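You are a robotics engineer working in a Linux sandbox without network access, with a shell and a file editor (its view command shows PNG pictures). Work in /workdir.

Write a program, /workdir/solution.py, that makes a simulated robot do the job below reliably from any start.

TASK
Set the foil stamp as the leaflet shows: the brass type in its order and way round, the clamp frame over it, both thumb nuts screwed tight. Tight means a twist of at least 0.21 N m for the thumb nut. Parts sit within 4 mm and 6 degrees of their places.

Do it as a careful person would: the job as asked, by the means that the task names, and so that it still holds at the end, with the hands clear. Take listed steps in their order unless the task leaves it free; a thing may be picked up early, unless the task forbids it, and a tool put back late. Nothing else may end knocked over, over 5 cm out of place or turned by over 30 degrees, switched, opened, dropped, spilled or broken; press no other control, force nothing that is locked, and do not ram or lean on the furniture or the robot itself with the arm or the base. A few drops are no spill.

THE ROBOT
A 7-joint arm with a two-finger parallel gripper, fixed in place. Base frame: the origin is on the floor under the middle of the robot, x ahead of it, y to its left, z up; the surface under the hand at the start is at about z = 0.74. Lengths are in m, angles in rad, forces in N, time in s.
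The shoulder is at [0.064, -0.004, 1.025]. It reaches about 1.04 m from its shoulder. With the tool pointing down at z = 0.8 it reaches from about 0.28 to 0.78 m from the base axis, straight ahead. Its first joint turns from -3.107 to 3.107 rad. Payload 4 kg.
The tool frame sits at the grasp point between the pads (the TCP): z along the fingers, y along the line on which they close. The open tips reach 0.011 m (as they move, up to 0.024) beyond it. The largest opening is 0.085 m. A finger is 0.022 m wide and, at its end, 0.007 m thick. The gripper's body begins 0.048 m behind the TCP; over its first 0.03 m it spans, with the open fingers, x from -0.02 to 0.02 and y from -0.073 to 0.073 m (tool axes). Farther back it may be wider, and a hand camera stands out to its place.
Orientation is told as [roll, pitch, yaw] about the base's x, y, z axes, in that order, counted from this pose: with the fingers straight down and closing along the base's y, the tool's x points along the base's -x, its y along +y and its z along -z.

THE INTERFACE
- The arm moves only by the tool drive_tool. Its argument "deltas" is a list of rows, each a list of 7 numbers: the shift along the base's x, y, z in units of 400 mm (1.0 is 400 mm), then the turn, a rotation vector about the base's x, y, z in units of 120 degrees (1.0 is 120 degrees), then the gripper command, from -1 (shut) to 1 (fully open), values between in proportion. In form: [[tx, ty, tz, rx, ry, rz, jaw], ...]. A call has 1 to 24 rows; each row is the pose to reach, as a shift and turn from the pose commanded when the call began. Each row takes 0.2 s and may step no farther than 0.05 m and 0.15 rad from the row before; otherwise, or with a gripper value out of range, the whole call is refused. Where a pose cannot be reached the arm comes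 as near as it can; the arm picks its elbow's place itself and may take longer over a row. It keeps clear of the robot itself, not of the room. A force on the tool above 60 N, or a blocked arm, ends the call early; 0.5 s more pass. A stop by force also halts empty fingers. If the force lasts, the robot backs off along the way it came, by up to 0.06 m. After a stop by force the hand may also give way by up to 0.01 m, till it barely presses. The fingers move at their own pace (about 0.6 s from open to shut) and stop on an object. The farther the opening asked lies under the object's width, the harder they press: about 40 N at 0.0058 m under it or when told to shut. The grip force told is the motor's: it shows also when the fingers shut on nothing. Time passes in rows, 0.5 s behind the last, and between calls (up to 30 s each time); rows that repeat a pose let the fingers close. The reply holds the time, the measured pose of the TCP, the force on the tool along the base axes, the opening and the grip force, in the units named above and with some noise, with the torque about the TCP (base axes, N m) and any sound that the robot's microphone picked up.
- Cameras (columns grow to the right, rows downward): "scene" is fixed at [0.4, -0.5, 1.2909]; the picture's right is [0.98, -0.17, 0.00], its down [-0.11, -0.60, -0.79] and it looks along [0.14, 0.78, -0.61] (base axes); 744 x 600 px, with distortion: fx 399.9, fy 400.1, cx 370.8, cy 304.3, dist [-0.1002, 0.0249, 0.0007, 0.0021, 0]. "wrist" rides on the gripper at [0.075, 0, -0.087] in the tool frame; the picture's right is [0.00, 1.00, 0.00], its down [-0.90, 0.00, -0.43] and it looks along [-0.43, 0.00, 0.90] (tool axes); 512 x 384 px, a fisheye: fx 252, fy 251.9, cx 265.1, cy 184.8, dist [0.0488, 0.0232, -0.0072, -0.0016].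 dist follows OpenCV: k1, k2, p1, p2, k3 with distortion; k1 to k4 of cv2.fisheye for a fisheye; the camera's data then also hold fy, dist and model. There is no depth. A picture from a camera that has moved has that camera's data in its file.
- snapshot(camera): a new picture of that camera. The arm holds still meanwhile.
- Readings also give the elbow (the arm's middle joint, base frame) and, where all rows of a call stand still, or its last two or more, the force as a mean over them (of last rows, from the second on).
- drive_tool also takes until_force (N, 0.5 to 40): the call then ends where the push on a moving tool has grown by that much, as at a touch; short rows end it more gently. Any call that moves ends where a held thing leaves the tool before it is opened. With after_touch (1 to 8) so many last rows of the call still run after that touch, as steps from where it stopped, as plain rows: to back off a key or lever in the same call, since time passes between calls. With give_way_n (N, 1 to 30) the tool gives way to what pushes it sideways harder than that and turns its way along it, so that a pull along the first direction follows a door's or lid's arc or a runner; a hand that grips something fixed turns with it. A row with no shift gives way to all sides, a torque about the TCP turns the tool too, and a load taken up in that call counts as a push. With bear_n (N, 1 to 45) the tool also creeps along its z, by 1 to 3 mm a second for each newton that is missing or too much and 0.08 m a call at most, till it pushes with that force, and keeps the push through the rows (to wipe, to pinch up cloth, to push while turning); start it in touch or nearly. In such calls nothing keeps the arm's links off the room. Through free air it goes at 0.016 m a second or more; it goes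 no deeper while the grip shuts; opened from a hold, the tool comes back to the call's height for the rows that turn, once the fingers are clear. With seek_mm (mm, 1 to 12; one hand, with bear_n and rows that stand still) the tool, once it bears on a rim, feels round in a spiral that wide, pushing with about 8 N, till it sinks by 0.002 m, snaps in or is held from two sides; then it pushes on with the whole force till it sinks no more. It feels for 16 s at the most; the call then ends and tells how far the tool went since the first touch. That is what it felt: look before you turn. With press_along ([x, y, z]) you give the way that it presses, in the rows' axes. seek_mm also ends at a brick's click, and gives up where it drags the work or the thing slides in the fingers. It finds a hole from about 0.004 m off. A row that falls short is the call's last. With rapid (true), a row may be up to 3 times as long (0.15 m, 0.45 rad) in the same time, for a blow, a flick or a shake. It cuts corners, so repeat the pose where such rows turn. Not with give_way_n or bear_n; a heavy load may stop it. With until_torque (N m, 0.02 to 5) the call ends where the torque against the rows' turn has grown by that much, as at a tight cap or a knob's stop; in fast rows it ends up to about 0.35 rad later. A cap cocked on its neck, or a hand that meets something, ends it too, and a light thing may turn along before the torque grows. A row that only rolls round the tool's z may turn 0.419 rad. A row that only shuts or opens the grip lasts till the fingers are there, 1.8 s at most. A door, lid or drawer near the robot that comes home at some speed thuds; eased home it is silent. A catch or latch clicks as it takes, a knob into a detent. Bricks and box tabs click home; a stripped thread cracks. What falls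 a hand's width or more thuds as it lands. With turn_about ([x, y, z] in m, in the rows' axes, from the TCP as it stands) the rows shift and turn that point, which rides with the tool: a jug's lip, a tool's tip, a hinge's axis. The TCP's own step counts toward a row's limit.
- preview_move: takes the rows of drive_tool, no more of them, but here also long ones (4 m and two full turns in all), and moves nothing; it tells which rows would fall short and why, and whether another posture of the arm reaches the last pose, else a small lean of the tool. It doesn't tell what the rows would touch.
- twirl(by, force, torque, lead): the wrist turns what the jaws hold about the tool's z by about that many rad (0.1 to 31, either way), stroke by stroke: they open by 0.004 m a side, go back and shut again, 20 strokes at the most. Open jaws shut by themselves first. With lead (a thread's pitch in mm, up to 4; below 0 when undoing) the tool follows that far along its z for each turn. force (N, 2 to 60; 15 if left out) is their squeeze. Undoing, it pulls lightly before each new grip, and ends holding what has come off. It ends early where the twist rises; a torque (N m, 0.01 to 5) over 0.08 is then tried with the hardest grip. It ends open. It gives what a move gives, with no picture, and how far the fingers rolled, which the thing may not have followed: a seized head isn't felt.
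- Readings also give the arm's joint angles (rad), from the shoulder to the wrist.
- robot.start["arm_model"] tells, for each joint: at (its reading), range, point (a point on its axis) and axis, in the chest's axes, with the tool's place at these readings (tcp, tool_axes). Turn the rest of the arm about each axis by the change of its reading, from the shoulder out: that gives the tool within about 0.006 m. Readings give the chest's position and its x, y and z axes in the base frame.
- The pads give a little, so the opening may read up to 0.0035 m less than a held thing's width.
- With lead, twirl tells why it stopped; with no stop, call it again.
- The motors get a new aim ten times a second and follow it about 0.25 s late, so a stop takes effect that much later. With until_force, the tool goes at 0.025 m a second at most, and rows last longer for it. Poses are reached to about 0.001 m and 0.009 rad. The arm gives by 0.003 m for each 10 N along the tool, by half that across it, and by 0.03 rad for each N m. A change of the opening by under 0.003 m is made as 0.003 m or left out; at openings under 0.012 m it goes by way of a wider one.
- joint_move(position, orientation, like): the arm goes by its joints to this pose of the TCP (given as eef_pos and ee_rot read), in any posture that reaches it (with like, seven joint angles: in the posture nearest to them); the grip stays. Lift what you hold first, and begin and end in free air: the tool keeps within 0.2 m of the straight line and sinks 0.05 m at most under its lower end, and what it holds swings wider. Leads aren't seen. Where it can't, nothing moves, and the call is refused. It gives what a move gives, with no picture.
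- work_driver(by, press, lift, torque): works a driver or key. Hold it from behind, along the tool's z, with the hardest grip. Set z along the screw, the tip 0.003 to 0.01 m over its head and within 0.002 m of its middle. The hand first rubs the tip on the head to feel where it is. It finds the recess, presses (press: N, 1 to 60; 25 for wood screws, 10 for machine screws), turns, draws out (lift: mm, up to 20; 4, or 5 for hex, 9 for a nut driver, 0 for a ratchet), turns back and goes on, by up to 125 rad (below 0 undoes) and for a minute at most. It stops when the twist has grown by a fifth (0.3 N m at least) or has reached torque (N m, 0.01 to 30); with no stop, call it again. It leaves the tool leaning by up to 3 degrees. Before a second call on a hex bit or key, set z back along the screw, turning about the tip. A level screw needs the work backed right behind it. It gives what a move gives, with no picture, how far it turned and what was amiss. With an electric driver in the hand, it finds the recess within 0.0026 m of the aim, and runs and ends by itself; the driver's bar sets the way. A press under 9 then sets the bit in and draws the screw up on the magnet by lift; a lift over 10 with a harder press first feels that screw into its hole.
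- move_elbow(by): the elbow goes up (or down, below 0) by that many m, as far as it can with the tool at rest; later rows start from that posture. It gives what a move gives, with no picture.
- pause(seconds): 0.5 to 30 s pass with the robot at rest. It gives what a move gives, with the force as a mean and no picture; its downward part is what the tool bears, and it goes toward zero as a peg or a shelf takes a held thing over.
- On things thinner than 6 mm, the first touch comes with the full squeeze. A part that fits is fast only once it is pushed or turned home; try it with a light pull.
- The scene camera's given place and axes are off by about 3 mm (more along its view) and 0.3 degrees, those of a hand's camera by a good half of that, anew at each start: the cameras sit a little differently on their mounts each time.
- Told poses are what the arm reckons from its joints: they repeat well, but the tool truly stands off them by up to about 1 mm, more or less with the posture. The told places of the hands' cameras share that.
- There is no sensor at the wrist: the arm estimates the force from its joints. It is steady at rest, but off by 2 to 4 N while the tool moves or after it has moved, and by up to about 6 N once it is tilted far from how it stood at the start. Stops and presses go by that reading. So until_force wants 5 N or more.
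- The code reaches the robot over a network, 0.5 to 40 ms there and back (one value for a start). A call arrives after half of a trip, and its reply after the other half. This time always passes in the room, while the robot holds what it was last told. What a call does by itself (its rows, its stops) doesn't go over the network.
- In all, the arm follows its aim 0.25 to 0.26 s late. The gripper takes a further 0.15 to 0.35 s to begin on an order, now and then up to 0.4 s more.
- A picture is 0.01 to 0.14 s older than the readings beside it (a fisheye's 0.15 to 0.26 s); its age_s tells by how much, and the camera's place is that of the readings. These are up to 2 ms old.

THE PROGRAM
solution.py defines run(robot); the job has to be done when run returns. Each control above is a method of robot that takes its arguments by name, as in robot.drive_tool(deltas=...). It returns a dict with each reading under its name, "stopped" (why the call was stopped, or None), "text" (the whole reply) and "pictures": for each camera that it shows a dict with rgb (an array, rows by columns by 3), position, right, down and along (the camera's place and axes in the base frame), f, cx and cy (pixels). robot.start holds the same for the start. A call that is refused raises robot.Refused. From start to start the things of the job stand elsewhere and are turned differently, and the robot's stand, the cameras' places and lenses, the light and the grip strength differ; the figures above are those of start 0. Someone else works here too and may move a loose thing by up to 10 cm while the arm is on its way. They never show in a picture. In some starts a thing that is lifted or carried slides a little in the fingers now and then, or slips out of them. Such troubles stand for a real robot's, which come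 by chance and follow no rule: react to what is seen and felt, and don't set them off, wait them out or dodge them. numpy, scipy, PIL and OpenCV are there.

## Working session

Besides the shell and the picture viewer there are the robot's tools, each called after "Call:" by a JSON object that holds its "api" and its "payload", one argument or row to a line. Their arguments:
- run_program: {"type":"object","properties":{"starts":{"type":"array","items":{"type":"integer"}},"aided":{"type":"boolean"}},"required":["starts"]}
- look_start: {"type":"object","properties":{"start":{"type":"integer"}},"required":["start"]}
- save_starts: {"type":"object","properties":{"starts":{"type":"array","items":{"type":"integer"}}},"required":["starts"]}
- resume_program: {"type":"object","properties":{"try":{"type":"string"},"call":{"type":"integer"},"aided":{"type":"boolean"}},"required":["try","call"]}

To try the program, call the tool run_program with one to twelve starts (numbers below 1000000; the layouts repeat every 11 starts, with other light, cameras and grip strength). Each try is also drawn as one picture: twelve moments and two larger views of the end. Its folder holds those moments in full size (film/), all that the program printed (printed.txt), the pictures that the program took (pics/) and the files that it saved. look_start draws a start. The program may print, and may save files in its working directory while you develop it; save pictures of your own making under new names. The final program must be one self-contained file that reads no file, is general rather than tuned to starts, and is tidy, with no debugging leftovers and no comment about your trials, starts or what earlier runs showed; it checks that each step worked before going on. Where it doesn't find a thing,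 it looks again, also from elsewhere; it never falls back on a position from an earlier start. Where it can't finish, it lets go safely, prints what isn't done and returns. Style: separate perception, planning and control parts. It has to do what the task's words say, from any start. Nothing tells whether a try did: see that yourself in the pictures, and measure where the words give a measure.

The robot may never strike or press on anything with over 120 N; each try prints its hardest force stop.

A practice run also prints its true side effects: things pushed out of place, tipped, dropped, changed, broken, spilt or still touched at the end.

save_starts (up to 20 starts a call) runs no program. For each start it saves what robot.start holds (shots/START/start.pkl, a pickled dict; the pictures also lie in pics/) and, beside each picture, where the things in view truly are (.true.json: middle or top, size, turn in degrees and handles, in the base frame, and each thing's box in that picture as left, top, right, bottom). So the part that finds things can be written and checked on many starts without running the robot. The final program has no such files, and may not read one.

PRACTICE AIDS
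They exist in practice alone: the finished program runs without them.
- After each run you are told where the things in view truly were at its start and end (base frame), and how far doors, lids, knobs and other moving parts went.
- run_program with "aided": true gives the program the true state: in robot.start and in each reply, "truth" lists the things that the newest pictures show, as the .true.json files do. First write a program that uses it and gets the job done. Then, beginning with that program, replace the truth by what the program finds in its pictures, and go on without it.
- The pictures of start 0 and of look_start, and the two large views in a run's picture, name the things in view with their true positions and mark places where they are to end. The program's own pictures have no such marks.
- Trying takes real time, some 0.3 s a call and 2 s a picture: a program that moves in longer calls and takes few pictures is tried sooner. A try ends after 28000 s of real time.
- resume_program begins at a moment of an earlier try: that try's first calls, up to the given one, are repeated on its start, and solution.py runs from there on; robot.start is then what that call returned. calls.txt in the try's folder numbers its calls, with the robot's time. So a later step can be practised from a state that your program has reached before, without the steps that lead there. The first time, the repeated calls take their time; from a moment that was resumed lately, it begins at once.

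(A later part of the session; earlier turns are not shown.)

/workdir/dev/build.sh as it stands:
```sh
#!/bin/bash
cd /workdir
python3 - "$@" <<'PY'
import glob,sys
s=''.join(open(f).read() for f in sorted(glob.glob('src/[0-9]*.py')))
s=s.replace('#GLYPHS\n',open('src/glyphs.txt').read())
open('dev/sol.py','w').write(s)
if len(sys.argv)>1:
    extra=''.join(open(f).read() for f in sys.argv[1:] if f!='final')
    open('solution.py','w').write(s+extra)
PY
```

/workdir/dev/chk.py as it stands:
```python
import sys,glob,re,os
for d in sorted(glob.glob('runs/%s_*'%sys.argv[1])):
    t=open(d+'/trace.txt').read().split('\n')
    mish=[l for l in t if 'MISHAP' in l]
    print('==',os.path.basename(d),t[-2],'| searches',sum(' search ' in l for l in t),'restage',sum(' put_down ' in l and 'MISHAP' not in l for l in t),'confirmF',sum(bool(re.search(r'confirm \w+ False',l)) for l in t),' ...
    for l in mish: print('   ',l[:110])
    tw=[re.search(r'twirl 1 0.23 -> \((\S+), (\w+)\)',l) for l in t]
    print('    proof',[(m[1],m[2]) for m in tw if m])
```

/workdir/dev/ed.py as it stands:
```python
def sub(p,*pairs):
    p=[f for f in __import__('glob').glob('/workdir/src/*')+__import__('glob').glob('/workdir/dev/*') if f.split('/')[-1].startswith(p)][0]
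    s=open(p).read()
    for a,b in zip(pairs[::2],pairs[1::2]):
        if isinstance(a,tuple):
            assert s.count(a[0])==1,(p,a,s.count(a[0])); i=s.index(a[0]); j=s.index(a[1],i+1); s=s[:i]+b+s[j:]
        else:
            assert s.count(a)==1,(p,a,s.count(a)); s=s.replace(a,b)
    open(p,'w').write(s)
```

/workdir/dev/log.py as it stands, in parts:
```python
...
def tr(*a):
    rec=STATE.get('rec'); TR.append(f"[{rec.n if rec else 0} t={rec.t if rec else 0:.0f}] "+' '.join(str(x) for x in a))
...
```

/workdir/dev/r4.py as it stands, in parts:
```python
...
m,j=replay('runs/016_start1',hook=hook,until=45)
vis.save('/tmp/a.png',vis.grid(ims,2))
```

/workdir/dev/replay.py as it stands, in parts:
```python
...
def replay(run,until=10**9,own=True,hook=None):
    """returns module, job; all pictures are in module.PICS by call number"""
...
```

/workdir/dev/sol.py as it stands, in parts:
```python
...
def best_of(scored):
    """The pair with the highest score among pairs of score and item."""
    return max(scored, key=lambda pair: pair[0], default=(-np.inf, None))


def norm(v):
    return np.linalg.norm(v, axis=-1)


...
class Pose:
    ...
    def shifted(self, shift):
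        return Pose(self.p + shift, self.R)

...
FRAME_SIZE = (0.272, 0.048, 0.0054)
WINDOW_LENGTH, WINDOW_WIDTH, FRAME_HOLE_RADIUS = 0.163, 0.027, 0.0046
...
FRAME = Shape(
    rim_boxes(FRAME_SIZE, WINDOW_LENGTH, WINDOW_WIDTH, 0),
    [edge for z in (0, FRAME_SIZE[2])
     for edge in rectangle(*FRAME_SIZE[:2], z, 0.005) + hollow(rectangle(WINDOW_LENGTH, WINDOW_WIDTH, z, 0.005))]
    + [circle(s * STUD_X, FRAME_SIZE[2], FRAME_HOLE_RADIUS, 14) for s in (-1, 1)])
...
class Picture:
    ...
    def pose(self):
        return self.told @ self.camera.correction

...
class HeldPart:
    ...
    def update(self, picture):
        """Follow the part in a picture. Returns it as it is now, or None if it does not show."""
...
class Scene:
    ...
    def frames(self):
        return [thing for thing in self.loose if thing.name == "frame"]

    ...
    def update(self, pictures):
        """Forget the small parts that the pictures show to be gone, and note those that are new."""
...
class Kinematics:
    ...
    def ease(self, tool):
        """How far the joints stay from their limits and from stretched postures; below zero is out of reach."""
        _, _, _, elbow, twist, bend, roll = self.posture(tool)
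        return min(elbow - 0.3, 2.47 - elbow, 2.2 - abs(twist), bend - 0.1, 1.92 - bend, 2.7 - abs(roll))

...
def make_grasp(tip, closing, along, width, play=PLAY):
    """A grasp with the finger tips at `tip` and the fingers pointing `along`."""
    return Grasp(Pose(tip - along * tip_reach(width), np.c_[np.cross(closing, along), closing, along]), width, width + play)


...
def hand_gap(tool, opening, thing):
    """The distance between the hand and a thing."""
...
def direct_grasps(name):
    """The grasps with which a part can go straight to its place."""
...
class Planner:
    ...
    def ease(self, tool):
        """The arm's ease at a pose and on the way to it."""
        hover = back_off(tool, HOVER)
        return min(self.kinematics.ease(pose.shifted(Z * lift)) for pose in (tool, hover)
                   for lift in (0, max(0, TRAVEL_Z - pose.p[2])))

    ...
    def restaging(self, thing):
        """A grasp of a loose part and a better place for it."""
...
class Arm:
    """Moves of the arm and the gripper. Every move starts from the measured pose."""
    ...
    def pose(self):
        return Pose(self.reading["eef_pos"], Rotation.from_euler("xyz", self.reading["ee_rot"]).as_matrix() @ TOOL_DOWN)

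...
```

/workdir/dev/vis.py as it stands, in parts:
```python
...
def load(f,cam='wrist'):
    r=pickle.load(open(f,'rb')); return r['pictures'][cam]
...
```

Call:
{"api": "run_program", "payload": {
  "starts": [100,101,102,103,104,105,106,107,108,109,110,113],
  "aided": true
}}

```text
start 100: the program ran to its end; ended at 1041 s after 462 calls; force stops 0; side effects: none; picture: runs/018_start100/film.png
truly, at the start (base frame, m): brass heart type middle [0.752, 0.139, 0.76], turned -81.0 degrees; brass y type middle [0.699, 0.388, 0.76], turned -142.0 degrees; brass r type middle [0.755, -0.178, 0.76], turned -55.0 degrees; brass e type middle [0.556, 0.42, 0.76], turned 126.0 degrees; brass k type middle [0.585, -0.235, 0.76], turned -44.0 degrees; brass a type middle [0.743, 0.052, 0.76], turned 13.0 degrees; brass b type middle [0.607, 0.432, 0.76], turned 123.0 degrees; clamp frame middle [0.537, 0.1, 0.758], turned -90.0 degrees; thumb nut middle [0.395, -0.084, 0.746], turned 82.0 degrees; thumb nut middle [0.495, -0.09, 0.754], turned -46.0 degrees
truly, at the end (base frame, m): brass heart type middle [0.642, 0.167, 0.768], turned -90.0 degrees; brass y type middle [0.641, 0.14, 0.768], turned -90.0 degrees; brass r type middle [0.642, 0.118, 0.768], turned -90.0 degrees; brass e type middle [0.642, 0.098, 0.768], turned -90.0 degrees; brass k type middle [0.641, 0.078, 0.768], turned -90.0 degrees; brass a type middle [0.641, 0.054, 0.768], turned -90.0 degrees; brass b type middle [0.642, 0.031, 0.768], turned -90.0 degrees; clamp frame middle [0.641, 0.102, 0.764], turned -90.0 degrees; thumb nut middle [0.642, 0.221, 0.772], turned -126.0 degrees; thumb nut middle [0.642, -0.019, 0.772], turned -72.0 degrees; type holder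 middle [0.642, 0.101, 0.763], turned -90.0 degrees; type work board middle [0.622, 0.1, 0.748], turned -90.0 degrees; foil stamp leaflet middle [0.899, 0.097, 0.873], turned -90.0 degrees
The stamp is set and both thumb nuts are tight.

start 101: the program ran to its end; ended at 1135 s after 541 calls; force stops 0; side effects: none; picture: runs/018_start101/film.png
truly, at the start (base frame, m): brass heart type middle [0.728, 0.075, 0.76], turned 6.0 degrees; brass y type middle [0.584, 0.283, 0.76], turned -20.0 degrees; brass r type middle [0.696, -0.235, 0.76], turned -117.0 degrees; brass e type middle [0.549, 0.347, 0.76], turned -170.0 degrees; brass k type middle [0.574, -0.238, 0.76], turned -99.0 degrees; brass a type middle [0.589, -0.112, 0.76], turned 148.0 degrees; brass b type middle [0.713, 0.413, 0.76], turned 166.0 degrees; clamp frame middle [0.537, 0.1, 0.758], turned -90.0 degrees; thumb nut middle [0.343, -0.035, 0.746], turned -93.0 degrees; thumb nut middle [0.422, -0.142, 0.746], turned -139.0 degrees
truly, at the end (base frame, m): brass heart type middle [0.642, 0.165, 0.768], turned -90.0 degrees; brass y type middle [0.642, 0.139, 0.768], turned -90.0 degrees; brass r type middle [0.642, 0.116, 0.768], turned -90.0 degrees; brass e type middle [0.642, 0.097, 0.768], turned -90.0 degrees; brass k type middle [0.642, 0.077, 0.768], turned -90.0 degrees; brass a type middle [0.642, 0.053, 0.768], turned -90.0 degrees; brass b type middle [0.643, 0.03, 0.768], turned -90.0 degrees; clamp frame middle [0.643, 0.1, 0.764], turned -90.0 degrees; thumb nut middle [0.642, 0.22, 0.772], turned 132.0 degrees; thumb nut middle [0.642, -0.02, 0.772], turned -2.0 degrees; type holder middle [0.642, 0.1, 0.763], turned -90.0 degrees; type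 work board middle [0.622, 0.1, 0.748], turned -90.0 degrees; foil stamp leaflet middle [0.889, 0.094, 0.873], turned -91.0 degrees
Trouble: the arm was stopped on its way (stopped in row 9: the held thing left the tool; the commanded pose is now the measured one).
Trouble: the arm was stopped on its way (stopped in row 5: the held thing left the tool; the commanded pose is now the measured one).
Trouble: the arm was stopped on its way (stopped in row 7: the held thing left the tool; the commanded pose is now the measured one).
The stamp is set and both thumb nuts are tight.

start 102: the program ran to its end; ended at 1154 s after 539 calls; force stops 0; side effects: none; picture: runs/018_start102/film.png
truly, at the start (base frame, m): brass heart type middle [0.734, 0.222, 0.76], turned 178.0 degrees; brass y type middle [0.755, 0.335, 0.76], turned -18.0 degrees; brass r type middle [0.677, -0.224, 0.76], turned 94.0 degrees; brass e type middle [0.423, 0.271, 0.752], turned -104.0 degrees; brass k type middle [0.675, -0.171, 0.76], turned 24.0 degrees; brass a type middle [0.748, -0.039, 0.76], turned -13.0 degrees; brass b type middle [0.629, 0.431, 0.76], turned -179.0 degrees; clamp frame middle [0.537, 0.1, 0.758], turned -90.0 degrees; thumb nut middle [0.511, -0.075, 0.754], turned 170.0 degrees; thumb nut middle [0.468, -0.199, 0.752], turned -41.0 degrees; type work board middle [0.622, 0.1, 0.748], turned -90.0 degrees; type holder middle [0.642, 0.1, 0.763], turned -90.0 degrees; foil stamp leaflet middle [0.89, 0.05, 0.873], turned -90.0 degrees
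truly, at the end (base frame, m): brass heart type middle [0.642, 0.166, 0.768], turned -90.0 degrees; brass y type middle [0.642, 0.139, 0.768], turned -90.0 degrees; brass r type middle [0.642, 0.116, 0.768], turned -90.0 degrees; brass e type middle [0.642, 0.097, 0.768], turned -90.0 degrees; brass k type middle [0.642, 0.077, 0.768], turned -90.0 degrees; brass a type middle [0.642, 0.053, 0.768], turned -90.0 degrees; brass b type middle [0.642, 0.03, 0.768], turned -90.0 degrees; clamp frame middle [0.642, 0.1, 0.764], turned -90.0 degrees; thumb nut middle [0.642, -0.02, 0.772], turned -4.0 degrees; thumb nut middle [0.642, 0.22, 0.772], turned -147.0 degrees; type holder middle [0.642, 0.1, 0.763], turned -90.0 degrees; type work board middle [0.622, 0.1, 0.748], turned -90.0 degrees; foil stamp leaflet middle [0.89, 0.05, 0.873], turned -90.0 degrees
Trouble: the arm was stopped on its way (stopped in row 10: the held thing left the tool; the commanded pose is now the measured one).
Trouble: the arm was stopped on its way (stopped in row 13: the held thing left the tool; the commanded pose is now the measured one).
The stamp is set and both thumb nuts are tight.

start 103: the program ran to its end; ended at 1050 s after 476 calls; force stops 0; side effects: none; picture: runs/018_start103/film.png
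truly, at the start (base frame, m): brass heart type middle [0.735, 0.199, 0.76], turned 162.0 degrees; brass y type middle [0.598, 0.368, 0.76], turned 91.0 degrees; brass r type middle [0.621, -0.264, 0.76], turned 170.0 degrees; brass e type middle [0.552, 0.413, 0.756], turned -141.0 degrees; brass k type middle [0.581, -0.187, 0.76], turned 107.0 degrees; brass a type middle [0.746, -0.095, 0.76], turned -121.0 degrees; brass b type middle [0.714, 0.342, 0.76], turned -148.0 degrees; clamp frame middle [0.537, 0.05, 0.758], turned -90.0 degrees; thumb nut middle [0.554, -0.284, 0.754], turned 2.0 degrees; thumb nut middle [0.386, -0.165, 0.746], turned 73.0 degrees
truly, at the end (base frame, m): brass heart type middle [0.642, 0.115, 0.768], turned -90.0 degrees; brass y type middle [0.642, 0.089, 0.768], turned -90.0 degrees; brass r type middle [0.641, 0.066, 0.768], turned -90.0 degrees; brass e type middle [0.641, 0.046, 0.768], turned -90.0 degrees; brass k type middle [0.642, 0.026, 0.768], turned -90.0 degrees; brass a type middle [0.641, 0.002, 0.768], turned -90.0 degrees; brass b type middle [0.642, -0.02, 0.768], turned -90.0 degrees; clamp frame middle [0.642, 0.05, 0.764], turned -90.0 degrees; thumb nut middle [0.642, -0.07, 0.772], turned 81.0 degrees; thumb nut middle [0.642, 0.17, 0.772], turned 86.0 degrees; type holder middle [0.642, 0.05, 0.763], turned -90.0 degrees; type work board middle [0.622, 0.05, 0.748], turned -90.0 degrees; foil stamp leaflet middle [0.899, 0.022, 0.873], turned -90.0 degrees
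The stamp is set and both thumb nuts are tight.

start 104: the program ran to its end; ended at 1086 s after 513 calls; force stops 0; side effects: none; picture: runs/018_start104/film.png
truly, at the start (base frame, m): brass heart type middle [0.597, 0.089, 0.76], turned -149.0 degrees; brass y type middle [0.626, 0.228, 0.76], turned 14.0 degrees; brass r type middle [0.612, -0.359, 0.76], turned -18.0 degrees; brass e type middle [0.55, 0.283, 0.752], turned -125.0 degrees; brass k type middle [0.736, -0.367, 0.76], turned -7.0 degrees; brass a type middle [0.727, -0.07, 0.76], turned 163.0 degrees; brass b type middle [0.719, 0.277, 0.75], turned 86.0 degrees; clamp frame middle [0.537, -0.1, 0.758], turned -90.0 degrees; thumb nut middle [0.543, -0.492, 0.746], turned 123.0 degrees; thumb nut middle [0.507, -0.44, 0.754], turned -16.0 degrees; type work board middle [0.622, -0.1, 0.748], turned -90.0 degrees; type holder middle [0.642, -0.1, 0.763], turned -90.0 degrees
truly, at the end (base frame, m): brass heart type middle [0.643, -0.035, 0.768], turned -91.0 degrees; brass y type middle [0.643, -0.062, 0.768], turned -90.0 degrees; brass r type middle [0.643, -0.084, 0.768], turned -90.0 degrees; brass e type middle [0.642, -0.104, 0.768], turned -90.0 degrees; brass k type middle [0.642, -0.124, 0.768], turned -90.0 degrees; brass a type middle [0.643, -0.148, 0.768], turned -90.0 degrees; brass b type middle [0.642, -0.171, 0.768], turned -90.0 degrees; clamp frame middle [0.642, -0.101, 0.764], turned -90.0 degrees; thumb nut middle [0.642, -0.22, 0.772], turned -46.0 degrees; thumb nut middle [0.642, 0.02, 0.772], turned -94.0 degrees; type holder middle [0.642, -0.1, 0.763], turned -90.0 degrees; type work board middle [0.622, -0.1, 0.748], turned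 -90.0 degrees; foil stamp leaflet middle [0.888, -0.076, 0.873], turned -90.0 degrees
The stamp is set and both thumb nuts are tight.

start 105: the program ran to its end; ended at 892 s after 596 calls; force stops 0; side effects: none; picture: runs/018_start105/film.png
truly, at the start (base frame, m): brass heart type middle [0.739, 0.231, 0.76], turned 101.0 degrees; brass y type middle [0.741, 0.366, 0.76], turned -9.0 degrees; brass r type middle [0.746, -0.192, 0.76], turned 162.0 degrees; brass e type middle [0.602, 0.34, 0.76], turned -90.0 degrees; brass k type middle [0.788, -0.245, 0.76], turned -159.0 degrees; brass a type middle [0.699, -0.126, 0.76], turned 180.0 degrees; brass b type middle [0.629, 0.378, 0.76], turned 71.0 degrees; clamp frame middle [0.587, 0.05, 0.758], turned -90.0 degrees; thumb nut middle [0.62, -0.335, 0.746], turned -79.0 degrees; thumb nut middle [0.537, -0.18, 0.754], turned -135.0 degrees
truly, at the end (base frame, m): brass heart type middle [0.693, 0.115, 0.768], turned -90.0 degrees; brass y type middle [0.692, 0.088, 0.768], turned -90.0 degrees; brass r type middle [0.693, 0.066, 0.768], turned -90.0 degrees; brass e type middle [0.693, 0.046, 0.768], turned -90.0 degrees; brass k type middle [0.692, 0.026, 0.768], turned -90.0 degrees; brass a type middle [0.692, 0.002, 0.768], turned -90.0 degrees; brass b type middle [0.693, -0.02, 0.768], turned -90.0 degrees; clamp frame middle [0.628, 0.049, 0.756], turned -90.0 degrees; thumb nut middle [0.62, -0.335, 0.746], turned -79.0 degrees; thumb nut middle [0.537, -0.18, 0.754], turned -135.0 degrees
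Trouble: the arm was stopped on its way (stopped in row 10: the held thing left the tool; the commanded pose is now the measured one).
Trouble: the arm was stopped on its way (stopped in row 6: the held thing left the tool; the commanded pose is now the measured one).
Trouble: there is no safe way to grip a part.
Trouble: there is no safe way to grip a part.
Trouble: there is no safe way to grip a part.
Trouble: there is no safe way to grip a part.
Trouble: there is no safe way to grip a part.
Trouble: there is no safe way to grip a part.
Trouble: there is no safe way to grip a part.
Trouble: there is no safe way to grip a part.
Not done: the clamp frame is not on.
Not done: a thumb nut is not tight.
Not done: a thumb nut is not tight.

start 106: the program ran to its end; ended at 1052 s after 470 calls; force stops 0; side effects: none; picture: runs/018_start106/film.png
truly, at the start (base frame, m): brass heart type middle [0.72, 0.289, 0.76], turned -172.0 degrees; brass y type middle [0.638, 0.407, 0.76], turned 33.0 degrees; brass r type middle [0.613, -0.182, 0.76], turned 104.0 degrees; brass e type middle [0.515, 0.283, 0.76], turned 41.0 degrees; brass k type middle [0.656, -0.279, 0.752], turned -136.0 degrees; brass a type middle [0.755, -0.079, 0.76], turned -23.0 degrees; brass b type middle [0.624, 0.331, 0.76], turned -69.0 degrees; clamp frame middle [0.537, 0.1, 0.758], turned -90.0 degrees; thumb nut middle [0.549, -0.069, 0.754], turned 150.0 degrees; thumb nut middle [0.482, -0.203, 0.754], turned 89.0 degrees
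truly, at the end (base frame, m): brass heart type middle [0.642, 0.165, 0.768], turned -90.0 degrees; brass y type middle [0.642, 0.138, 0.768], turned -90.0 degrees; brass r type middle [0.642, 0.116, 0.768], turned -90.0 degrees; brass e type middle [0.642, 0.096, 0.768], turned -90.0 degrees; brass k type middle [0.642, 0.076, 0.768], turned -90.0 degrees; brass a type middle [0.642, 0.052, 0.768], turned -90.0 degrees; brass b type middle [0.641, 0.029, 0.768], turned -90.0 degrees; clamp frame middle [0.642, 0.099, 0.764], turned -90.0 degrees; thumb nut middle [0.641, -0.021, 0.772], turned 98.0 degrees; thumb nut middle [0.642, 0.219, 0.772], turned 94.0 degrees; type holder middle [0.642, 0.099, 0.763], turned -90.0 degrees; type work board middle [0.622, 0.1, 0.748], turned -90.0 degrees; foil stamp leaflet middle [0.899, 0.078, 0.873], turned -90.0 degrees
The stamp is set and both thumb nuts are tight.

start 107: the program ran to its end; ended at 1066 s after 492 calls; force stops 0; side effects: none; picture: runs/018_start107/film.png
truly, at the start (base frame, m): brass heart type middle [0.708, 0.058, 0.76], turned 147.0 degrees; brass y type middle [0.676, 0.383, 0.752], turned 125.0 degrees; brass r type middle [0.58, -0.222, 0.76], turned -40.0 degrees; brass e type middle [0.488, 0.207, 0.76], turned -174.0 degrees; brass k type middle [0.704, -0.237, 0.76], turned 89.0 degrees; brass a type middle [0.735, -0.017, 0.76], turned 145.0 degrees; brass b type middle [0.602, 0.334, 0.76], turned 106.0 degrees; clamp frame middle [0.537, 0.0, 0.758], turned -90.0 degrees; thumb nut middle [0.474, -0.374, 0.746], turned -28.0 degrees; thumb nut middle [0.361, -0.273, 0.746], turned -57.0 degrees; type work board middle [0.622, 0.0, 0.748], turned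 -90.0 degrees; type holder middle [0.642, 0.0, 0.763], turned -90.0 degrees
truly, at the end (base frame, m): brass heart type middle [0.643, 0.066, 0.768], turned -90.0 degrees; brass y type middle [0.642, 0.039, 0.768], turned -90.0 degrees; brass r type middle [0.642, 0.017, 0.768], turned -90.0 degrees; brass e type middle [0.642, -0.003, 0.768], turned -90.0 degrees; brass k type middle [0.642, -0.023, 0.768], turned -90.0 degrees; brass a type middle [0.642, -0.047, 0.768], turned -90.0 degrees; brass b type middle [0.642, -0.07, 0.768], turned -90.0 degrees; clamp frame middle [0.642, 0.0, 0.764], turned -90.0 degrees; thumb nut middle [0.642, -0.12, 0.772], turned 134.0 degrees; thumb nut middle [0.642, 0.12, 0.772], turned -15.0 degrees; type holder middle [0.642, 0.0, 0.763], turned -90.0 degrees; type work board middle [0.622, 0.0, 0.748], turned -90.0 degrees; foil stamp leaflet middle [0.891, -0.01, 0.873], turned -88.0 degrees
The stamp is set and both thumb nuts are tight.

start 108: the program ran to its end; ended at 1188 s after 567 calls; force stops 0; side effects: none; picture: runs/018_start108/film.png
truly, at the start (base frame, m): brass heart type middle [0.783, 0.195, 0.76], turned 65.0 degrees; brass y type middle [0.648, 0.444, 0.752], turned 122.0 degrees; brass r type middle [0.704, -0.188, 0.76], turned -86.0 degrees; brass e type middle [0.494, 0.27, 0.749], turned 166.0 degrees; brass k type middle [0.67, -0.277, 0.76], turned -45.0 degrees; brass a type middle [0.778, 0.083, 0.76], turned 71.0 degrees; brass b type middle [0.688, 0.278, 0.76], turned 99.0 degrees; clamp frame middle [0.587, 0.05, 0.758], turned -90.0 degrees; thumb nut middle [0.45, -0.039, 0.746], turned 61.0 degrees; thumb nut middle [0.523, -0.119, 0.754],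 turned 140.0 degrees; type work board middle [0.672, 0.05, 0.748], turned -90.0 degrees; type holder middle [0.692, 0.05, 0.763], turned -90.0 degrees
truly, at the end (base frame, m): brass heart type middle [0.692, 0.115, 0.768], turned -90.0 degrees; brass y type middle [0.692, 0.089, 0.768], turned -90.0 degrees; brass r type middle [0.692, 0.066, 0.768], turned -90.0 degrees; brass e type middle [0.692, 0.047, 0.768], turned -90.0 degrees; brass k type middle [0.692, 0.026, 0.768], turned -90.0 degrees; brass a type middle [0.692, 0.002, 0.768], turned -90.0 degrees; brass b type middle [0.692, -0.02, 0.768], turned -90.0 degrees; clamp frame middle [0.692, 0.05, 0.764], turned -90.0 degrees; thumb nut middle [0.692, 0.17, 0.772], turned -174.0 degrees; thumb nut middle [0.692, -0.07, 0.772], turned 173.0 degrees; type holder middle [0.692, 0.05, 0.763], turned -90.0 degrees; type work board middle [0.672, 0.05, 0.748], turned -90.0 degrees; foil stamp leaflet middle [0.939, 0.05, 0.873], turned -90.0 degrees
The stamp is set and both thumb nuts are tight.

start 109: the program ran to its end; ended at 1084 s after 504 calls; force stops 0; side effects: none; picture: runs/018_start109/film.png
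truly, at the start (base frame, m): brass heart type middle [0.752, 0.117, 0.76], turned -4.0 degrees; brass y type middle [0.689, 0.32, 0.76], turned 126.0 degrees; brass r type middle [0.634, -0.227, 0.76], turned 162.0 degrees; brass e type middle [0.545, 0.168, 0.76], turned -84.0 degrees; brass k type middle [0.769, -0.283, 0.76], turned -157.0 degrees; brass a type middle [0.771, 0.062, 0.76], turned 170.0 degrees; brass b type middle [0.751, 0.242, 0.76], turned -111.0 degrees; clamp frame middle [0.587, 0.0, 0.758], turned -90.0 degrees; thumb nut middle [0.563, -0.284, 0.754], turned 140.0 degrees; thumb nut middle [0.497, -0.171, 0.746], turned -30.0 degrees; type work board middle [0.672, 0.0, 0.748], turned -90.0 degrees; type holder middle [0.692, 0.0, 0.763], turned -90.0 degrees
truly, at the end (base frame, m): brass heart type middle [0.692, 0.067, 0.768], turned -90.0 degrees; brass y type middle [0.692, 0.04, 0.768], turned -90.0 degrees; brass r type middle [0.692, 0.018, 0.768], turned -90.0 degrees; brass e type middle [0.692, -0.002, 0.768], turned -90.0 degrees; brass k type middle [0.692, -0.022, 0.768], turned -90.0 degrees; brass a type middle [0.692, -0.046, 0.768], turned -90.0 degrees; brass b type middle [0.692, -0.069, 0.768], turned -90.0 degrees; clamp frame middle [0.692, 0.001, 0.764], turned -90.0 degrees; thumb nut middle [0.692, 0.121, 0.772], turned 60.0 degrees; thumb nut middle [0.692, -0.119, 0.772], turned 41.0 degrees; type holder middle [0.692, 0.001, 0.763], turned -90.0 degrees; type work board middle [0.672, 0.0, 0.748], turned -90.0 degrees; foil stamp leaflet middle [0.94, 0.002, 0.873], turned -90.0 degrees
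Trouble: the arm was stopped on its way (stopped in row 2: the held thing left the tool; the commanded pose is now the measured one).
The stamp is set and both thumb nuts are tight.

start 110: the program ran to its end; ended at 1096 s after 509 calls; force stops 0; side effects: none; picture: runs/018_start110/film.png
truly, at the start (base frame, m): brass heart type middle [0.732, 0.223, 0.76], turned 112.0 degrees; brass y type middle [0.698, 0.332, 0.76], turned 139.0 degrees; brass r type middle [0.675, -0.265, 0.756], turned -169.0 degrees; brass e type middle [0.49, 0.326, 0.76], turned -152.0 degrees; brass k type middle [0.733, -0.236, 0.76], turned 148.0 degrees; brass a type middle [0.745, 0.157, 0.76], turned -6.0 degrees; brass b type middle [0.587, 0.478, 0.752], turned -92.0 degrees; clamp frame middle [0.537, 0.1, 0.758], turned -90.0 degrees; thumb nut middle [0.547, -0.245, 0.754], turned -69.0 degrees; thumb nut middle [0.335, -0.108, 0.746], turned 108.0 degrees; type work board middle [0.622, 0.1, 0.748], turned -90.0 degrees; type holder middle [0.642, 0.1, 0.763], turned -90.0 degrees
truly, at the end (base frame, m): brass heart type middle [0.642, 0.166, 0.768], turned -90.0 degrees; brass y type middle [0.642, 0.139, 0.768], turned -90.0 degrees; brass r type middle [0.642, 0.117, 0.768], turned -90.0 degrees; brass e type middle [0.641, 0.097, 0.768], turned -90.0 degrees; brass k type middle [0.642, 0.077, 0.768], turned -90.0 degrees; brass a type middle [0.641, 0.053, 0.768], turned -90.0 degrees; brass b type middle [0.641, 0.031, 0.768], turned -90.0 degrees; clamp frame middle [0.642, 0.101, 0.764], turned -90.0 degrees; thumb nut middle [0.642, -0.019, 0.772], turned 114.0 degrees; thumb nut middle [0.642, 0.221, 0.772], turned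 -9.0 degrees; type holder middle [0.642, 0.101, 0.763], turned -90.0 degrees; type work board middle [0.622, 0.1, 0.748], turned -90.0 degrees; foil stamp leaflet middle [0.898, 0.107, 0.873], turned -91.0 degrees
The stamp is set and both thumb nuts are tight.

start 113: the program ran to its end; ended at 1338 s after 633 calls; force stops 0; side effects: none; picture: runs/018_start113/film.png
truly, at the start (base frame, m): brass heart type middle [0.734, 0.222, 0.76], turned 178.0 degrees; brass y type middle [0.755, 0.335, 0.76], turned -18.0 degrees; brass r type middle [0.677, -0.224, 0.76], turned 94.0 degrees; brass e type middle [0.423, 0.271, 0.752], turned -104.0 degrees; brass k type middle [0.675, -0.171, 0.76], turned 24.0 degrees; brass a type middle [0.748, -0.039, 0.76], turned -13.0 degrees; brass b type middle [0.629, 0.431, 0.76], turned -179.0 degrees; clamp frame middle [0.537, 0.1, 0.758], turned -90.0 degrees; thumb nut middle [0.511, -0.075, 0.754], turned 170.0 degrees; thumb nut middle [0.468, -0.199, 0.752], turned -41.0 degrees; type work board middle [0.622, 0.1, 0.748], turned -90.0 degrees; type holder middle [0.642, 0.1, 0.763], turned -90.0 degrees
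truly, at the end (base frame, m): brass heart type middle [0.642, 0.165, 0.768], turned -91.0 degrees; brass y type middle [0.643, 0.139, 0.768], turned -90.0 degrees; brass r type middle [0.642, 0.116, 0.768], turned -90.0 degrees; brass e type middle [0.642, 0.096, 0.768], turned -90.0 degrees; brass k type middle [0.642, 0.076, 0.768], turned -90.0 degrees; brass a type middle [0.642, 0.052, 0.768], turned -90.0 degrees; brass b type middle [0.642, 0.03, 0.768], turned -90.0 degrees; clamp frame middle [0.643, 0.101, 0.764], turned -90.0 degrees; thumb nut middle [0.642, -0.02, 0.772], turned -90.0 degrees; thumb nut middle [0.642, 0.22, 0.772], turned -49.0 degrees; type holder middle [0.642, 0.1, 0.763], turned -90.0 degrees; type work board middle [0.622, 0.1, 0.748], turned -90.0 degrees; foil stamp leaflet middle [0.89, 0.05, 0.873], turned -90.0 degrees
Trouble: the arm was stopped on its way (stopped in row 15: the held thing left the tool; the commanded pose is now the measured one).
Trouble: the arm was stopped on its way (stopped in row 5: the held thing left the tool; the commanded pose is now the measured one).
Trouble: the arm was stopped on its way (stopped in row 4: the held thing left the tool; the commanded pose is now the measured one).
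The stamp is set and both thumb nuts are tight.
```

```bash
cd /workdir && ./py dev/chk.py 018 && grep -n "frame" runs/018_start105/trace.txt | cut -c1-250 | tail -22; ls runs/018_start105 runs/018_start105/film; cat dev/replay.py dev/dump.py
```

```text
== 018_start100 [462 t=1041] cpu 23 | searches 0 restage 1 confirmF 0 hop 0 fitF 0 trackF 0
    proof [('0.0', 'True'), ('0.017', 'True')]
== 018_start101 [541 t=1135] cpu 26 | searches 0 restage 1 confirmF 0 hop 0 fitF 0 trackF 0
    [164 t=243] MISHAP travel the arm was stopped on its way (stopped in row 9: the held thing left the tool; the 
    [411 t=568] MISHAP travel the arm was stopped on its way (stopped in row 5: the held thing left the tool; the 
    [485 t=856] MISHAP travel the arm was stopped on its way (stopped in row 7: the held thing left the tool; the 
    proof [('0.035', 'True'), ('0.035', 'True')]
== 018_start102 [539 t=1154] cpu 26 | searches 0 restage 2 confirmF 0 hop 3 fitF 0 trackF 0
    [139 t=199] MISHAP travel the arm was stopped on its way (stopped in row 10: the held thing left the tool; the
    [225 t=312] MISHAP travel the arm was stopped on its way (stopped in row 13: the held thing left the tool; the
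    proof [('0.035', 'True'), ('0.035', 'True')]
== 018_start103 [476 t=1050] cpu 24 | searches 0 restage 1 confirmF 0 hop 0 fitF 0 trackF 0
    proof [('0.035', 'True'), ('0.017', 'True')]
== 018_start104 [513 t=1086] cpu 29 | searches 0 restage 3 confirmF 0 hop 0 fitF 0 trackF 0
    proof [('0.035', 'True'), ('0.035', 'True')]
== 018_start105 [596 t=892] cpu 67 | searches 3 restage 2 confirmF 0 hop 0 fitF 0 trackF 0
    [71 t=114] MISHAP travel the arm was stopped on its way (stopped in row 10: the held thing left the tool; the 
    [398 t=564] MISHAP travel the arm was stopped on its way (stopped in row 6: the held thing left the tool; the 
    [450 t=639] MISHAP restage there is no safe way to grip a part
    [466 t=663] MISHAP restage there is no safe way to grip a part
    [483 t=689] MISHAP restage there is no safe way to grip a part
    [504 t=721] MISHAP restage there is no safe way to grip a part
    [521 t=752] MISHAP restage there is no safe way to grip a part
    [537 t=777] MISHAP restage there is no safe way to grip a part
    [554 t=803] MISHAP restage there is no safe way to grip a part
    [595 t=886] MISHAP restage there is no safe way to grip a part
    proof []
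== 018_start106 [470 t=1052] cpu 23 | searches 0 restage 1 confirmF 0 hop 0 fitF 0 trackF 0
    proof [('0.0', 'True'), ('0.035', 'True')]
== 018_start107 [492 t=1066] cpu 23 | searches 0 restage 1 confirmF 1 hop 0 fitF 0 trackF 0
    proof [('0.035', 'True'), ('0.035', 'True')]
== 018_start108 [567 t=1188] cpu 32 | searches 0 restage 4 confirmF 0 hop 2 fitF 0 trackF 0
    proof [('0.0', 'True'), ('0.0', 'True')]
== 018_start109 [504 t=1084] cpu 27 | searches 0 restage 2 confirmF 0 hop 0 fitF 0 trackF 0
    [272 t=383] MISHAP travel the arm was stopped on its way (stopped in row 2: the held thing left the tool; the 
    proof [('0.035', 'True'), ('0.035', 'True')]
== 018_start110 [509 t=1096] cpu 26 | searches 0 restage 2 confirmF 0 hop 0 fitF 0 trackF 0
    proof [('0.0', 'True'), ('0.0', 'True')]
== 018_start113 [633 t=1338] cpu 34 | searches 0 restage 4 confirmF 0 hop 3 fitF 0 trackF 0
    [141 t=213] MISHAP travel the arm was stopped on its way (stopped in row 15: the held thing left the tool; the
    [325 t=469] MISHAP travel the arm was stopped on its way (stopped in row 5: the held thing left the tool; the 
    [559 t=992] MISHAP travel the arm was stopped on its way (stopped in row 4: the held thing left the tool; the 
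    proof [('0.035', 'True'), ('0.995', 'False'), ('0.035', 'True')]
5:[42 t=62] find_holder holder [692.53  48.88 748.  ] -90.06 True cam d[0.0 1.0 -2.9]r[-0.0 -0.0 0.0] frame(587,49) K?(789,-247) B?(702,-129) Y?(744,365) heart?(741,230) R?(742,-193) E?(602,338) B?(629,378) nut?(538,-181) nut?(618,-335) nut?(612,-42)
13:[82 t=130] examine B?(650,247) -> GONE err[  2.9 -36.9   0.3] yaw37.7 tilt0/0 | frame(587,49) K?(789,-247) A(699,-127) Y?(744,365) heart?(741,230) R?(742,-193) E(603,339) nut?(538,-181) nut?(618,-335) nut?(612,-42) B(648,283)
111:[391 t=556] confirm frame True d[0.2 0.0 -0.0]r[0.0 0.0 0.1] sup 0.79 err[ 0.4 -0.9  0.2] yaw0.0 tilt0/0
112:[396 t=561] look_in_hand frame d[0.4 0.3 -0.0]r[-0.0 0.0 -0.0] free d[-0.0 0.0 -0.1]r[-0.0 0.1 0.0] bias d[-0.0 -0.0 -0.3]r[-0.0 0.3 -0.0] sup 0.71 err[ 0.5 -0.9 -0.6] yaw0.1 tilt0/0
113:[397 t=562] pick frame True lean 0 gap 0.048 grip 25.0 q[0.305, 0.831, 0.372, 1.538, -0.37, 0.846, -1.365]
116:[409 t=577] examine frame?(638,47) -> frame(629,48,t11)err[ 0.7 -1.1 -0.8] yaw-0.1 tilt12/12
125:[428 t=608] examine nut?(612,-42) -> nut?(612,-42) err[ 75.5 137.8   0.2] yaw0.0 tilt0/0 | nut?(538,-181) nut?(618,-335) nut?(612,-42) frame(629,48,t11)
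126:[439 t=624] examine nut?(612,-42) -> nut?(612,-42) err[ 75.5 137.8   0.2] yaw0.0 tilt0/0 | nut?(538,-181) nut?(618,-335) nut?(612,-42) frame(629,48,t11)
127:[450 t=639] examine nut?(612,-42) -> nut?(612,-42) err[ 75.5 137.8   0.2] yaw0.0 tilt0/0 | nut?(538,-181) nut?(618,-335) nut?(612,-42) frame(629,48,t11)
137:[466 t=663] examine frame?(629,48,t11) -> frame(629,48,t10)err[ 0.8 -1.1 -0.5] yaw-0.1 tilt10/12
148:[483 t=689] examine frame?(629,48,t10) -> frame(629,48,t10)err[ 0.7 -1.  -0.9] yaw-0.1 tilt11/12
159:[504 t=721] search frame(629,48,t10) nut?(620,-335) nut?(536,-182)
169:[521 t=752] examine frame?(629,48,t10) -> frame(629,48,t11)err[ 0.8 -1.  -0.6] yaw-0.1 tilt11/12
179:[537 t=777] examine frame?(629,48,t11) -> frame(629,48,t9)err[ 0.5 -1.  -0.4] yaw-0.2 tilt10/12
190:[554 t=803] examine frame?(629,48,t9) -> frame(629,48,t10)err[ 0.7 -1.1 -0.5] yaw-0.1 tilt11/12
204:[595 t=886] search frame(635,52) nut?(538,-182) nut?(620,-334)
runs/018_start105:
calls.txt
film
film.png
log.pkl
pics
printed.txt
solution.py
trace.txt

runs/018_start105/film:
00_0s.png
01_39s.png
02_62s.png
03_109s.png
04_162s.png
05_202s.png
06_290s.png
07_362s.png
08_498s.png
09_686s.png
10_771s.png
11_892s.png
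import pickle, cv2, numpy as np, sys, glob, os, types
def load_code(run=None):
    src=open(f'{run}/solution.py').read() if run else open('/workdir/dev/sol.py').read()+open('/workdir/dev/log.py').read()
    m=types.ModuleType('S'); sys.modules['S']=m; exec(compile(src,'S.py','exec'),m.__dict__); m.STATE['replay']=1; return m
class Stop(BaseException): pass
class Fake:
    class Refused(Exception): pass
    def __init__(s,run,until=10**9):
        s.run=run; s.log=pickle.load(open(run+'/log.pkl','rb')); s.i=0; s.until=until
        s.files=sorted(glob.glob(run+'/pics/*_wrist.png')); s.k=0; s.start=s.fill(s.log[0][2])
    def fill(s,r):
        if r['pictures']:
            r=dict(r); r['pictures']={'wrist':{**r['pictures']['wrist'],'rgb':cv2.imread(s.files[s.k])[...,::-1]}}; s.k+=1
        return r
    def __getattr__(s,name):
        def f(**k):
            s.i+=1
            if s.i>s.until or s.i>=len(s.log): raise Stop('end')
            n,kk,r=s.log[s.i]
            if n!=name: raise Stop(f'diverged at {s.i}: {name} vs {n}')
            if isinstance(r,str): raise s.Refused(r)
            return s.fill(r)
        return f
def replay(run,until=10**9,own=True,hook=None):
    """returns module, job; all pictures are in module.PICS by call number"""
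    m=load_code(run if own else None); m.PICS={}
    f=m.Arm.picture
    def picture(a):
        p=f(a); m.PICS[m.STATE['rec'].n]=p; return p
    m.Arm.picture=picture
    if hook: hook(m)
    try: m.run(Fake(run,until))
    except Stop as e: m.tr(e)
    return m,m.STATE['job']
"""survey and calibration pictures of runs -> /tmp/surveys.pkl (plain data)"""
import pickle,glob,cv2,sys,numpy as np
from sol import *
def pictures(run,upto=10**9):
    log=pickle.load(open(run+'/log.pkl','rb')); files=sorted(glob.glob(run+'/pics/*_wrist.png')); cam=HandCamera(); out={}; k=0; n=0; prev=None; tr={}
    for name,kw,r in log:
        if isinstance(r,str): continue
        if r['pictures']:
            rd=r if name=='start' else prev
            tool=Pose(rd["eef_pos"], Rotation.from_euler("xyz", rd["ee_rot"]).as_matrix() @ TOOL_DOWN)
            if n<=upto: out[n]=cam.picture({**r['pictures']['wrist'],'rgb':cv2.imread(files[k])[...,::-1]},tool,rd['finger_gap']); tr[n]=r.get('truth')
            k+=1
        prev=r; n+=1
    return cam,out,tr
```

View /workdir/runs/018_start105/film.png

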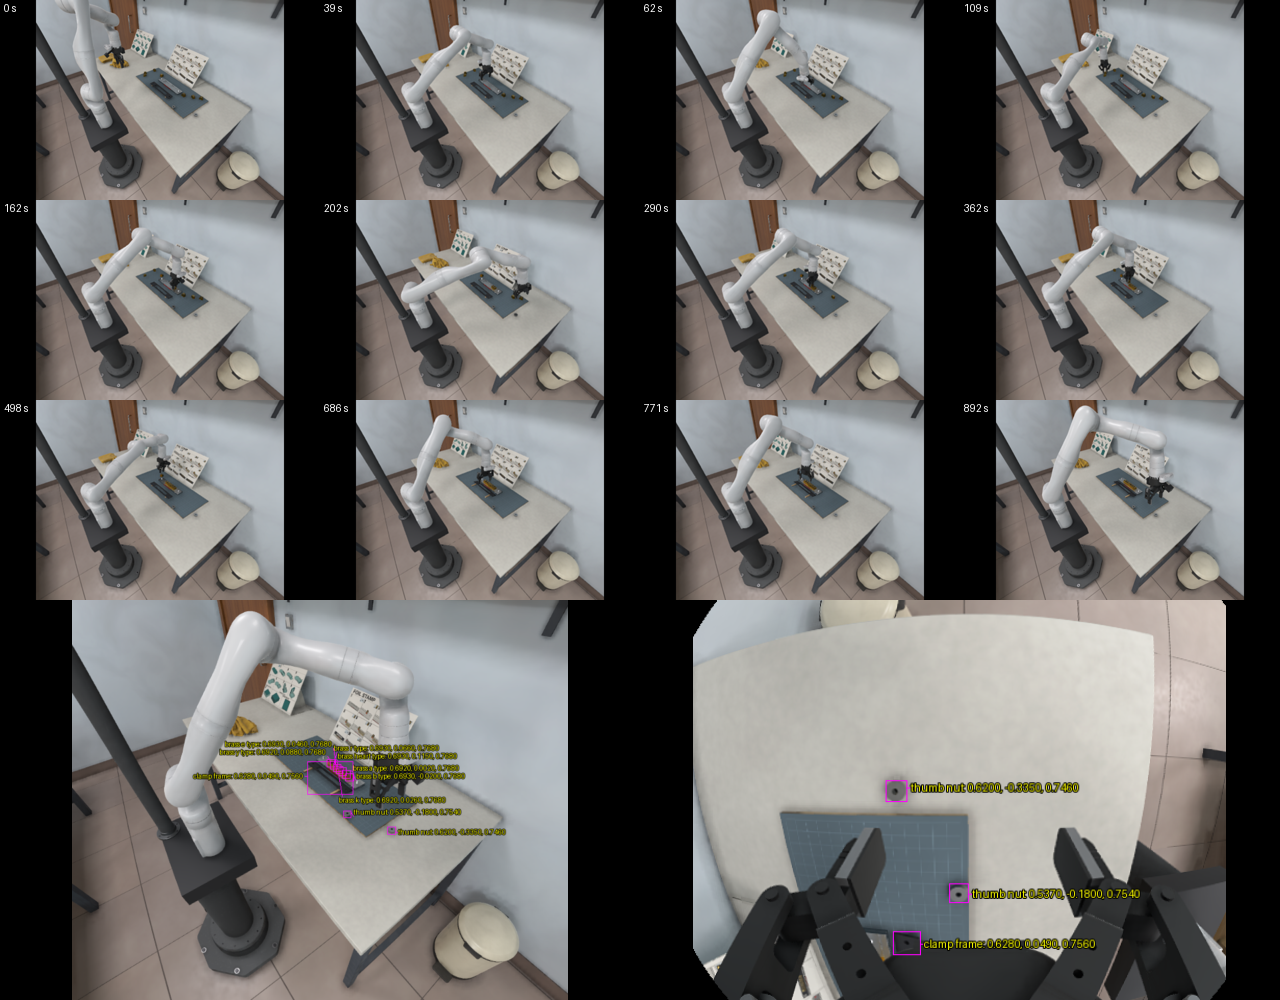

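```bash
cd /workdir && cat > dev/g1.py <<'EOF'
from replay import *
m,j=replay('runs/018_start105',until=410)
g=m.__dict__; globals().update({k:v for k,v in g.items() if not k.startswith('__')})
ks=sorted(m.PICS)[-3:]; print(ks)
cv2.imwrite('/tmp/a.png',np.hstack([m.PICS[k].rgb[...,::-1] for k in ks]))
f=j.scene.frames[0]; print(f.pose.p,f.pose.R,f.pose(FRAME.hull)[:,2].min())
for gr in direct_grasps('frame'):
    tool=f.pose@gr.hold
    print(gr.opening,j.planner.ease(tool),[(t.name,round(hand_gap(tool,gr.opening,t)*1e3,1)) for t in j.scene.things if t is not f and hand_gap(tool,gr.opening,t)<.004])
EOF
./py dev/g1.py
```

```text
Trouble: the arm was stopped on its way (stopped in row 10: the held thing left the tool; the commanded pose is now the measured one).
Trouble: the arm was stopped on its way (stopped in row 6: the held thing left the tool; the commanded pose is now the measured one).
[403, 406, 409]
[0.63 0.05 0.75] [[ 0.   -0.98  0.21]
 [ 1.    0.    0.  ]
 [-0.    0.21  0.98]] 0.7472688753024104
0.062 0.5286273371998285 [('mat', np.float64(-2.3)), ('holder', np.float64(-3.9)), ('K', np.float64(-0.7)), ('E', np.float64(-0.7)), ('R', np.float64(-0.8))]
0.059 0.5259151810207308 [('mat', np.float64(1.2)), ('holder', np.float64(-4.0)), ('K', np.float64(2.8)), ('E', np.float64(2.8)), ('R', np.float64(2.7))]
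0.056 0.518587737126547 [('mat', np.float64(0.8)), ('holder', np.float64(-3.6)), ('E', np.float64(2.4)), ('R', np.float64(2.4)), ('Y', np.float64(2.3))]
0.056 0.5302829868303234 [('mat', np.float64(0.9)), ('holder', np.float64(-3.6)), ('A', np.float64(2.5)), ('K', np.float64(2.5)), ('E', np.float64(2.4))]
0.062 0.5286273371998285 [('mat', np.float64(-2.3)), ('holder', np.float64(-3.9)), ('K', np.float64(-0.7)), ('E', np.float64(-0.7)), ('R', np.float64(-0.8))]
0.059 0.5259151810207308 [('mat', np.float64(1.2)), ('holder', np.float64(-4.0)), ('K', np.float64(2.8)), ('E', np.float64(2.8)), ('R', np.float64(2.7))]
0.056 0.518587737126547 [('mat', np.float64(0.8)), ('holder', np.float64(-3.6)), ('E', np.float64(2.4)), ('R', np.float64(2.4)), ('Y', np.float64(2.3))]
0.056 0.5302829868303234 [('mat', np.float64(0.9)), ('holder', np.float64(-3.6)), ('A', np.float64(2.5)), ('K', np.float64(2.5)), ('E', np.float64(2.4))][ WARN:0@28.442] global loadsave.cpp:1063 imwrite_ Unsupported depth image for selected encoder is fallbacked to CV_8U.
```

View /tmp/a.png

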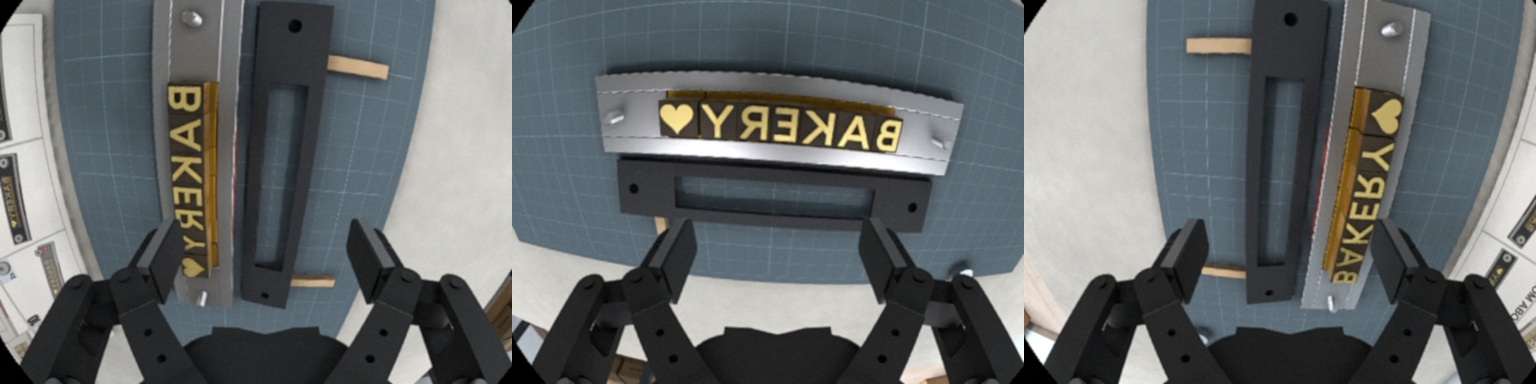

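```bash
cd /workdir && cat > dev/e7.py <<'EOF'
from ed import sub
sub('50_', '''@cache
def direct_grasps(name):''', '''def frame_grasps(y, width):
    """Grasps across the frame, or across one of its side bars. The roomiest one takes hold deepest."""
    choices = ((0, -0.002, 0.014), (0, 0.002, 0.011), (0.025, 0.002, 0.008), (-0.025, 0.002, 0.008))
    return [make_grasp(np.array([x, y, z]), side * Y, -Z, width, play) for side in (1, -1) for x, z, play in choices]


def bar_grasps():
    """Grasps of the frame with one finger in its window."""
    bar = (FRAME_SIZE[1] - WINDOW_WIDTH) / 2
    return [grasp for side in (1, -1) for grasp in frame_grasps(side * (WINDOW_WIDTH + bar) / 2, bar)]


@cache
def direct_grasps(name):''',
'''        choices = ((0, -0.002, 0.014), (0, 0.002, 0.011), (0.025, 0.002, 0.008), (-0.025, 0.002, 0.008))
        return [make_grasp(X * x + Z * z, side * Y, -Z, FRAME_SIZE[1], play) for side in (1, -1) for x, z, play in choices]
''','''        return frame_grasps(0, FRAME_SIZE[1])
''',
'''    def direct_grasp(self, thing):
        merit, grasp = best_of((self.merit(grasp, thing.pose, thing), grasp) for grasp in direct_grasps(thing.name))
        return grasp if merit > 0 else None
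''','''    def best_grasp(self, thing, grasps):
        merit, grasp = best_of((self.merit(grasp, thing.pose, thing), grasp) for grasp in grasps)
        return grasp if merit > 0 else None

    def direct_grasp(self, thing):
        return self.best_grasp(thing, direct_grasps(thing.name))
''',
'''            grasp = self.direct_grasp(thing)
            return grasp and''','''            grasp = self.direct_grasp(thing) or self.best_grasp(thing, bar_grasps())
            return grasp and''')
EOF
./py dev/e7.py && cat > dev/chaos.py <<'EOF'

# ---- development only: drop held parts on purpose to exercise the recovery ----
MOST_MISHAPS=14
CH=dict(frame=.55,other=.07,most=2)
_drive=Arm.drive
def _chaos(a,path,**o):
    j=STATE.get('job')
    if 'rng' not in STATE: STATE['rng']=np.random.default_rng(int(a.robot.start['pictures']['wrist']['cx']*1000)+int(a.robot.start['pictures']['wrist']['f']*10)); STATE['drops']={}
    r=STATE['rng']
    if j and j.held and a.opening==0 and not o and len(path)>5 and norm((path[-1].p-a.pose.p)[:2])>.02:
        n=j.held.thing.name; d=STATE['drops']
        if d.get(n,0)<CH['most'] and r.random()<CH.get(n,CH['other']):
            d[n]=d.get(n,0)+1
            k=int(r.integers(len(path)//3,len(path)))+1
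            if not _drive(a,path[:k]): return False
            tr('CHAOS drop',n,a.pose.p*1e3)
            a.opening=j.held.width+.014; _drive(a,[a.pose]); _drive(a,[a.pose.shifted(Z*.02)]); a.opening=0; _drive(a,[a.pose])
            a.reading={**a.reading,'stopped':'chaos'}
            return False
    return _drive(a,path,**o)
Arm.drive=_chaos
EOF
dev/build.sh final dev/log.py dev/chaos.py && cat > dev/g1.py <<'EOF'
from replay import *
m,j=replay('runs/018_start105',until=410,own=False)
g=m.__dict__; globals().update({k:v for k,v in g.items() if not k.startswith('__')})
f=j.scene.frames[0]
gr,rest=j.planner.restaging(f); print(gr.hold.p,gr.width,gr.opening,rest.p)
EOF
./py dev/g1.py; grep -h "examine .*GONE" runs/01[5-8]*/trace.txt | cut -c1-80 | head -60 | awk '{print $3,$4,$7,$8,$9}' | column -c 200
```

```text
Trouble: the arm was stopped on its way (stopped in row 10: the held thing left the tool; the commanded pose is now the measured one).
Trouble: the arm was stopped on its way (stopped in row 6: the held thing left the tool; the commanded pose is now the measured one).
[0.   0.02 0.03] 0.0105 0.0215 [0.59 0.05 0.76]bash: column: command not found
```

```bash
cd /workdir && cat > dev/mv.py <<'EOF'
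# which things were moved by someone else: jumps of true places while not held
import sys,glob,pickle,numpy as np,os
for d in sorted(glob.glob('runs/%s_*'%sys.argv[1])):
    log=pickle.load(open(d+'/log.pkl','rb')); last={}; touched=set(); out=[]
    for i,(n,k,r) in enumerate(log):
        if isinstance(r,str) or not r.get('truth') or not r['pictures']: continue
        for t in r['truth']:
            if 'nut' in t['name'] or 'centre' not in t: continue
            c=np.array(t['centre'])
            if np.linalg.norm(np.array(r['eef_pos'])-c)<.04: touched.add(t['name'])
            if t['name'] in last and t['name'] not in touched and np.linalg.norm(c-last[t['name']])>.006: out.append((i,t['name'],round(float(np.linalg.norm(c-last[t['name']])),3)))
            last[t['name']]=c
    if out: print(os.path.basename(d),out)
EOF
./py dev/mv.py '01[4-8]'
```

```text
Traceback (most recent call last):
  File "/workdir/dev/mv.py", line 10, in <module>
    if np.linalg.norm(np.array(r['eef_pos'])-c)<.04: touched.add(t['name'])
                               ~^^^^^^^^^^^
KeyError: 'eef_pos'
```

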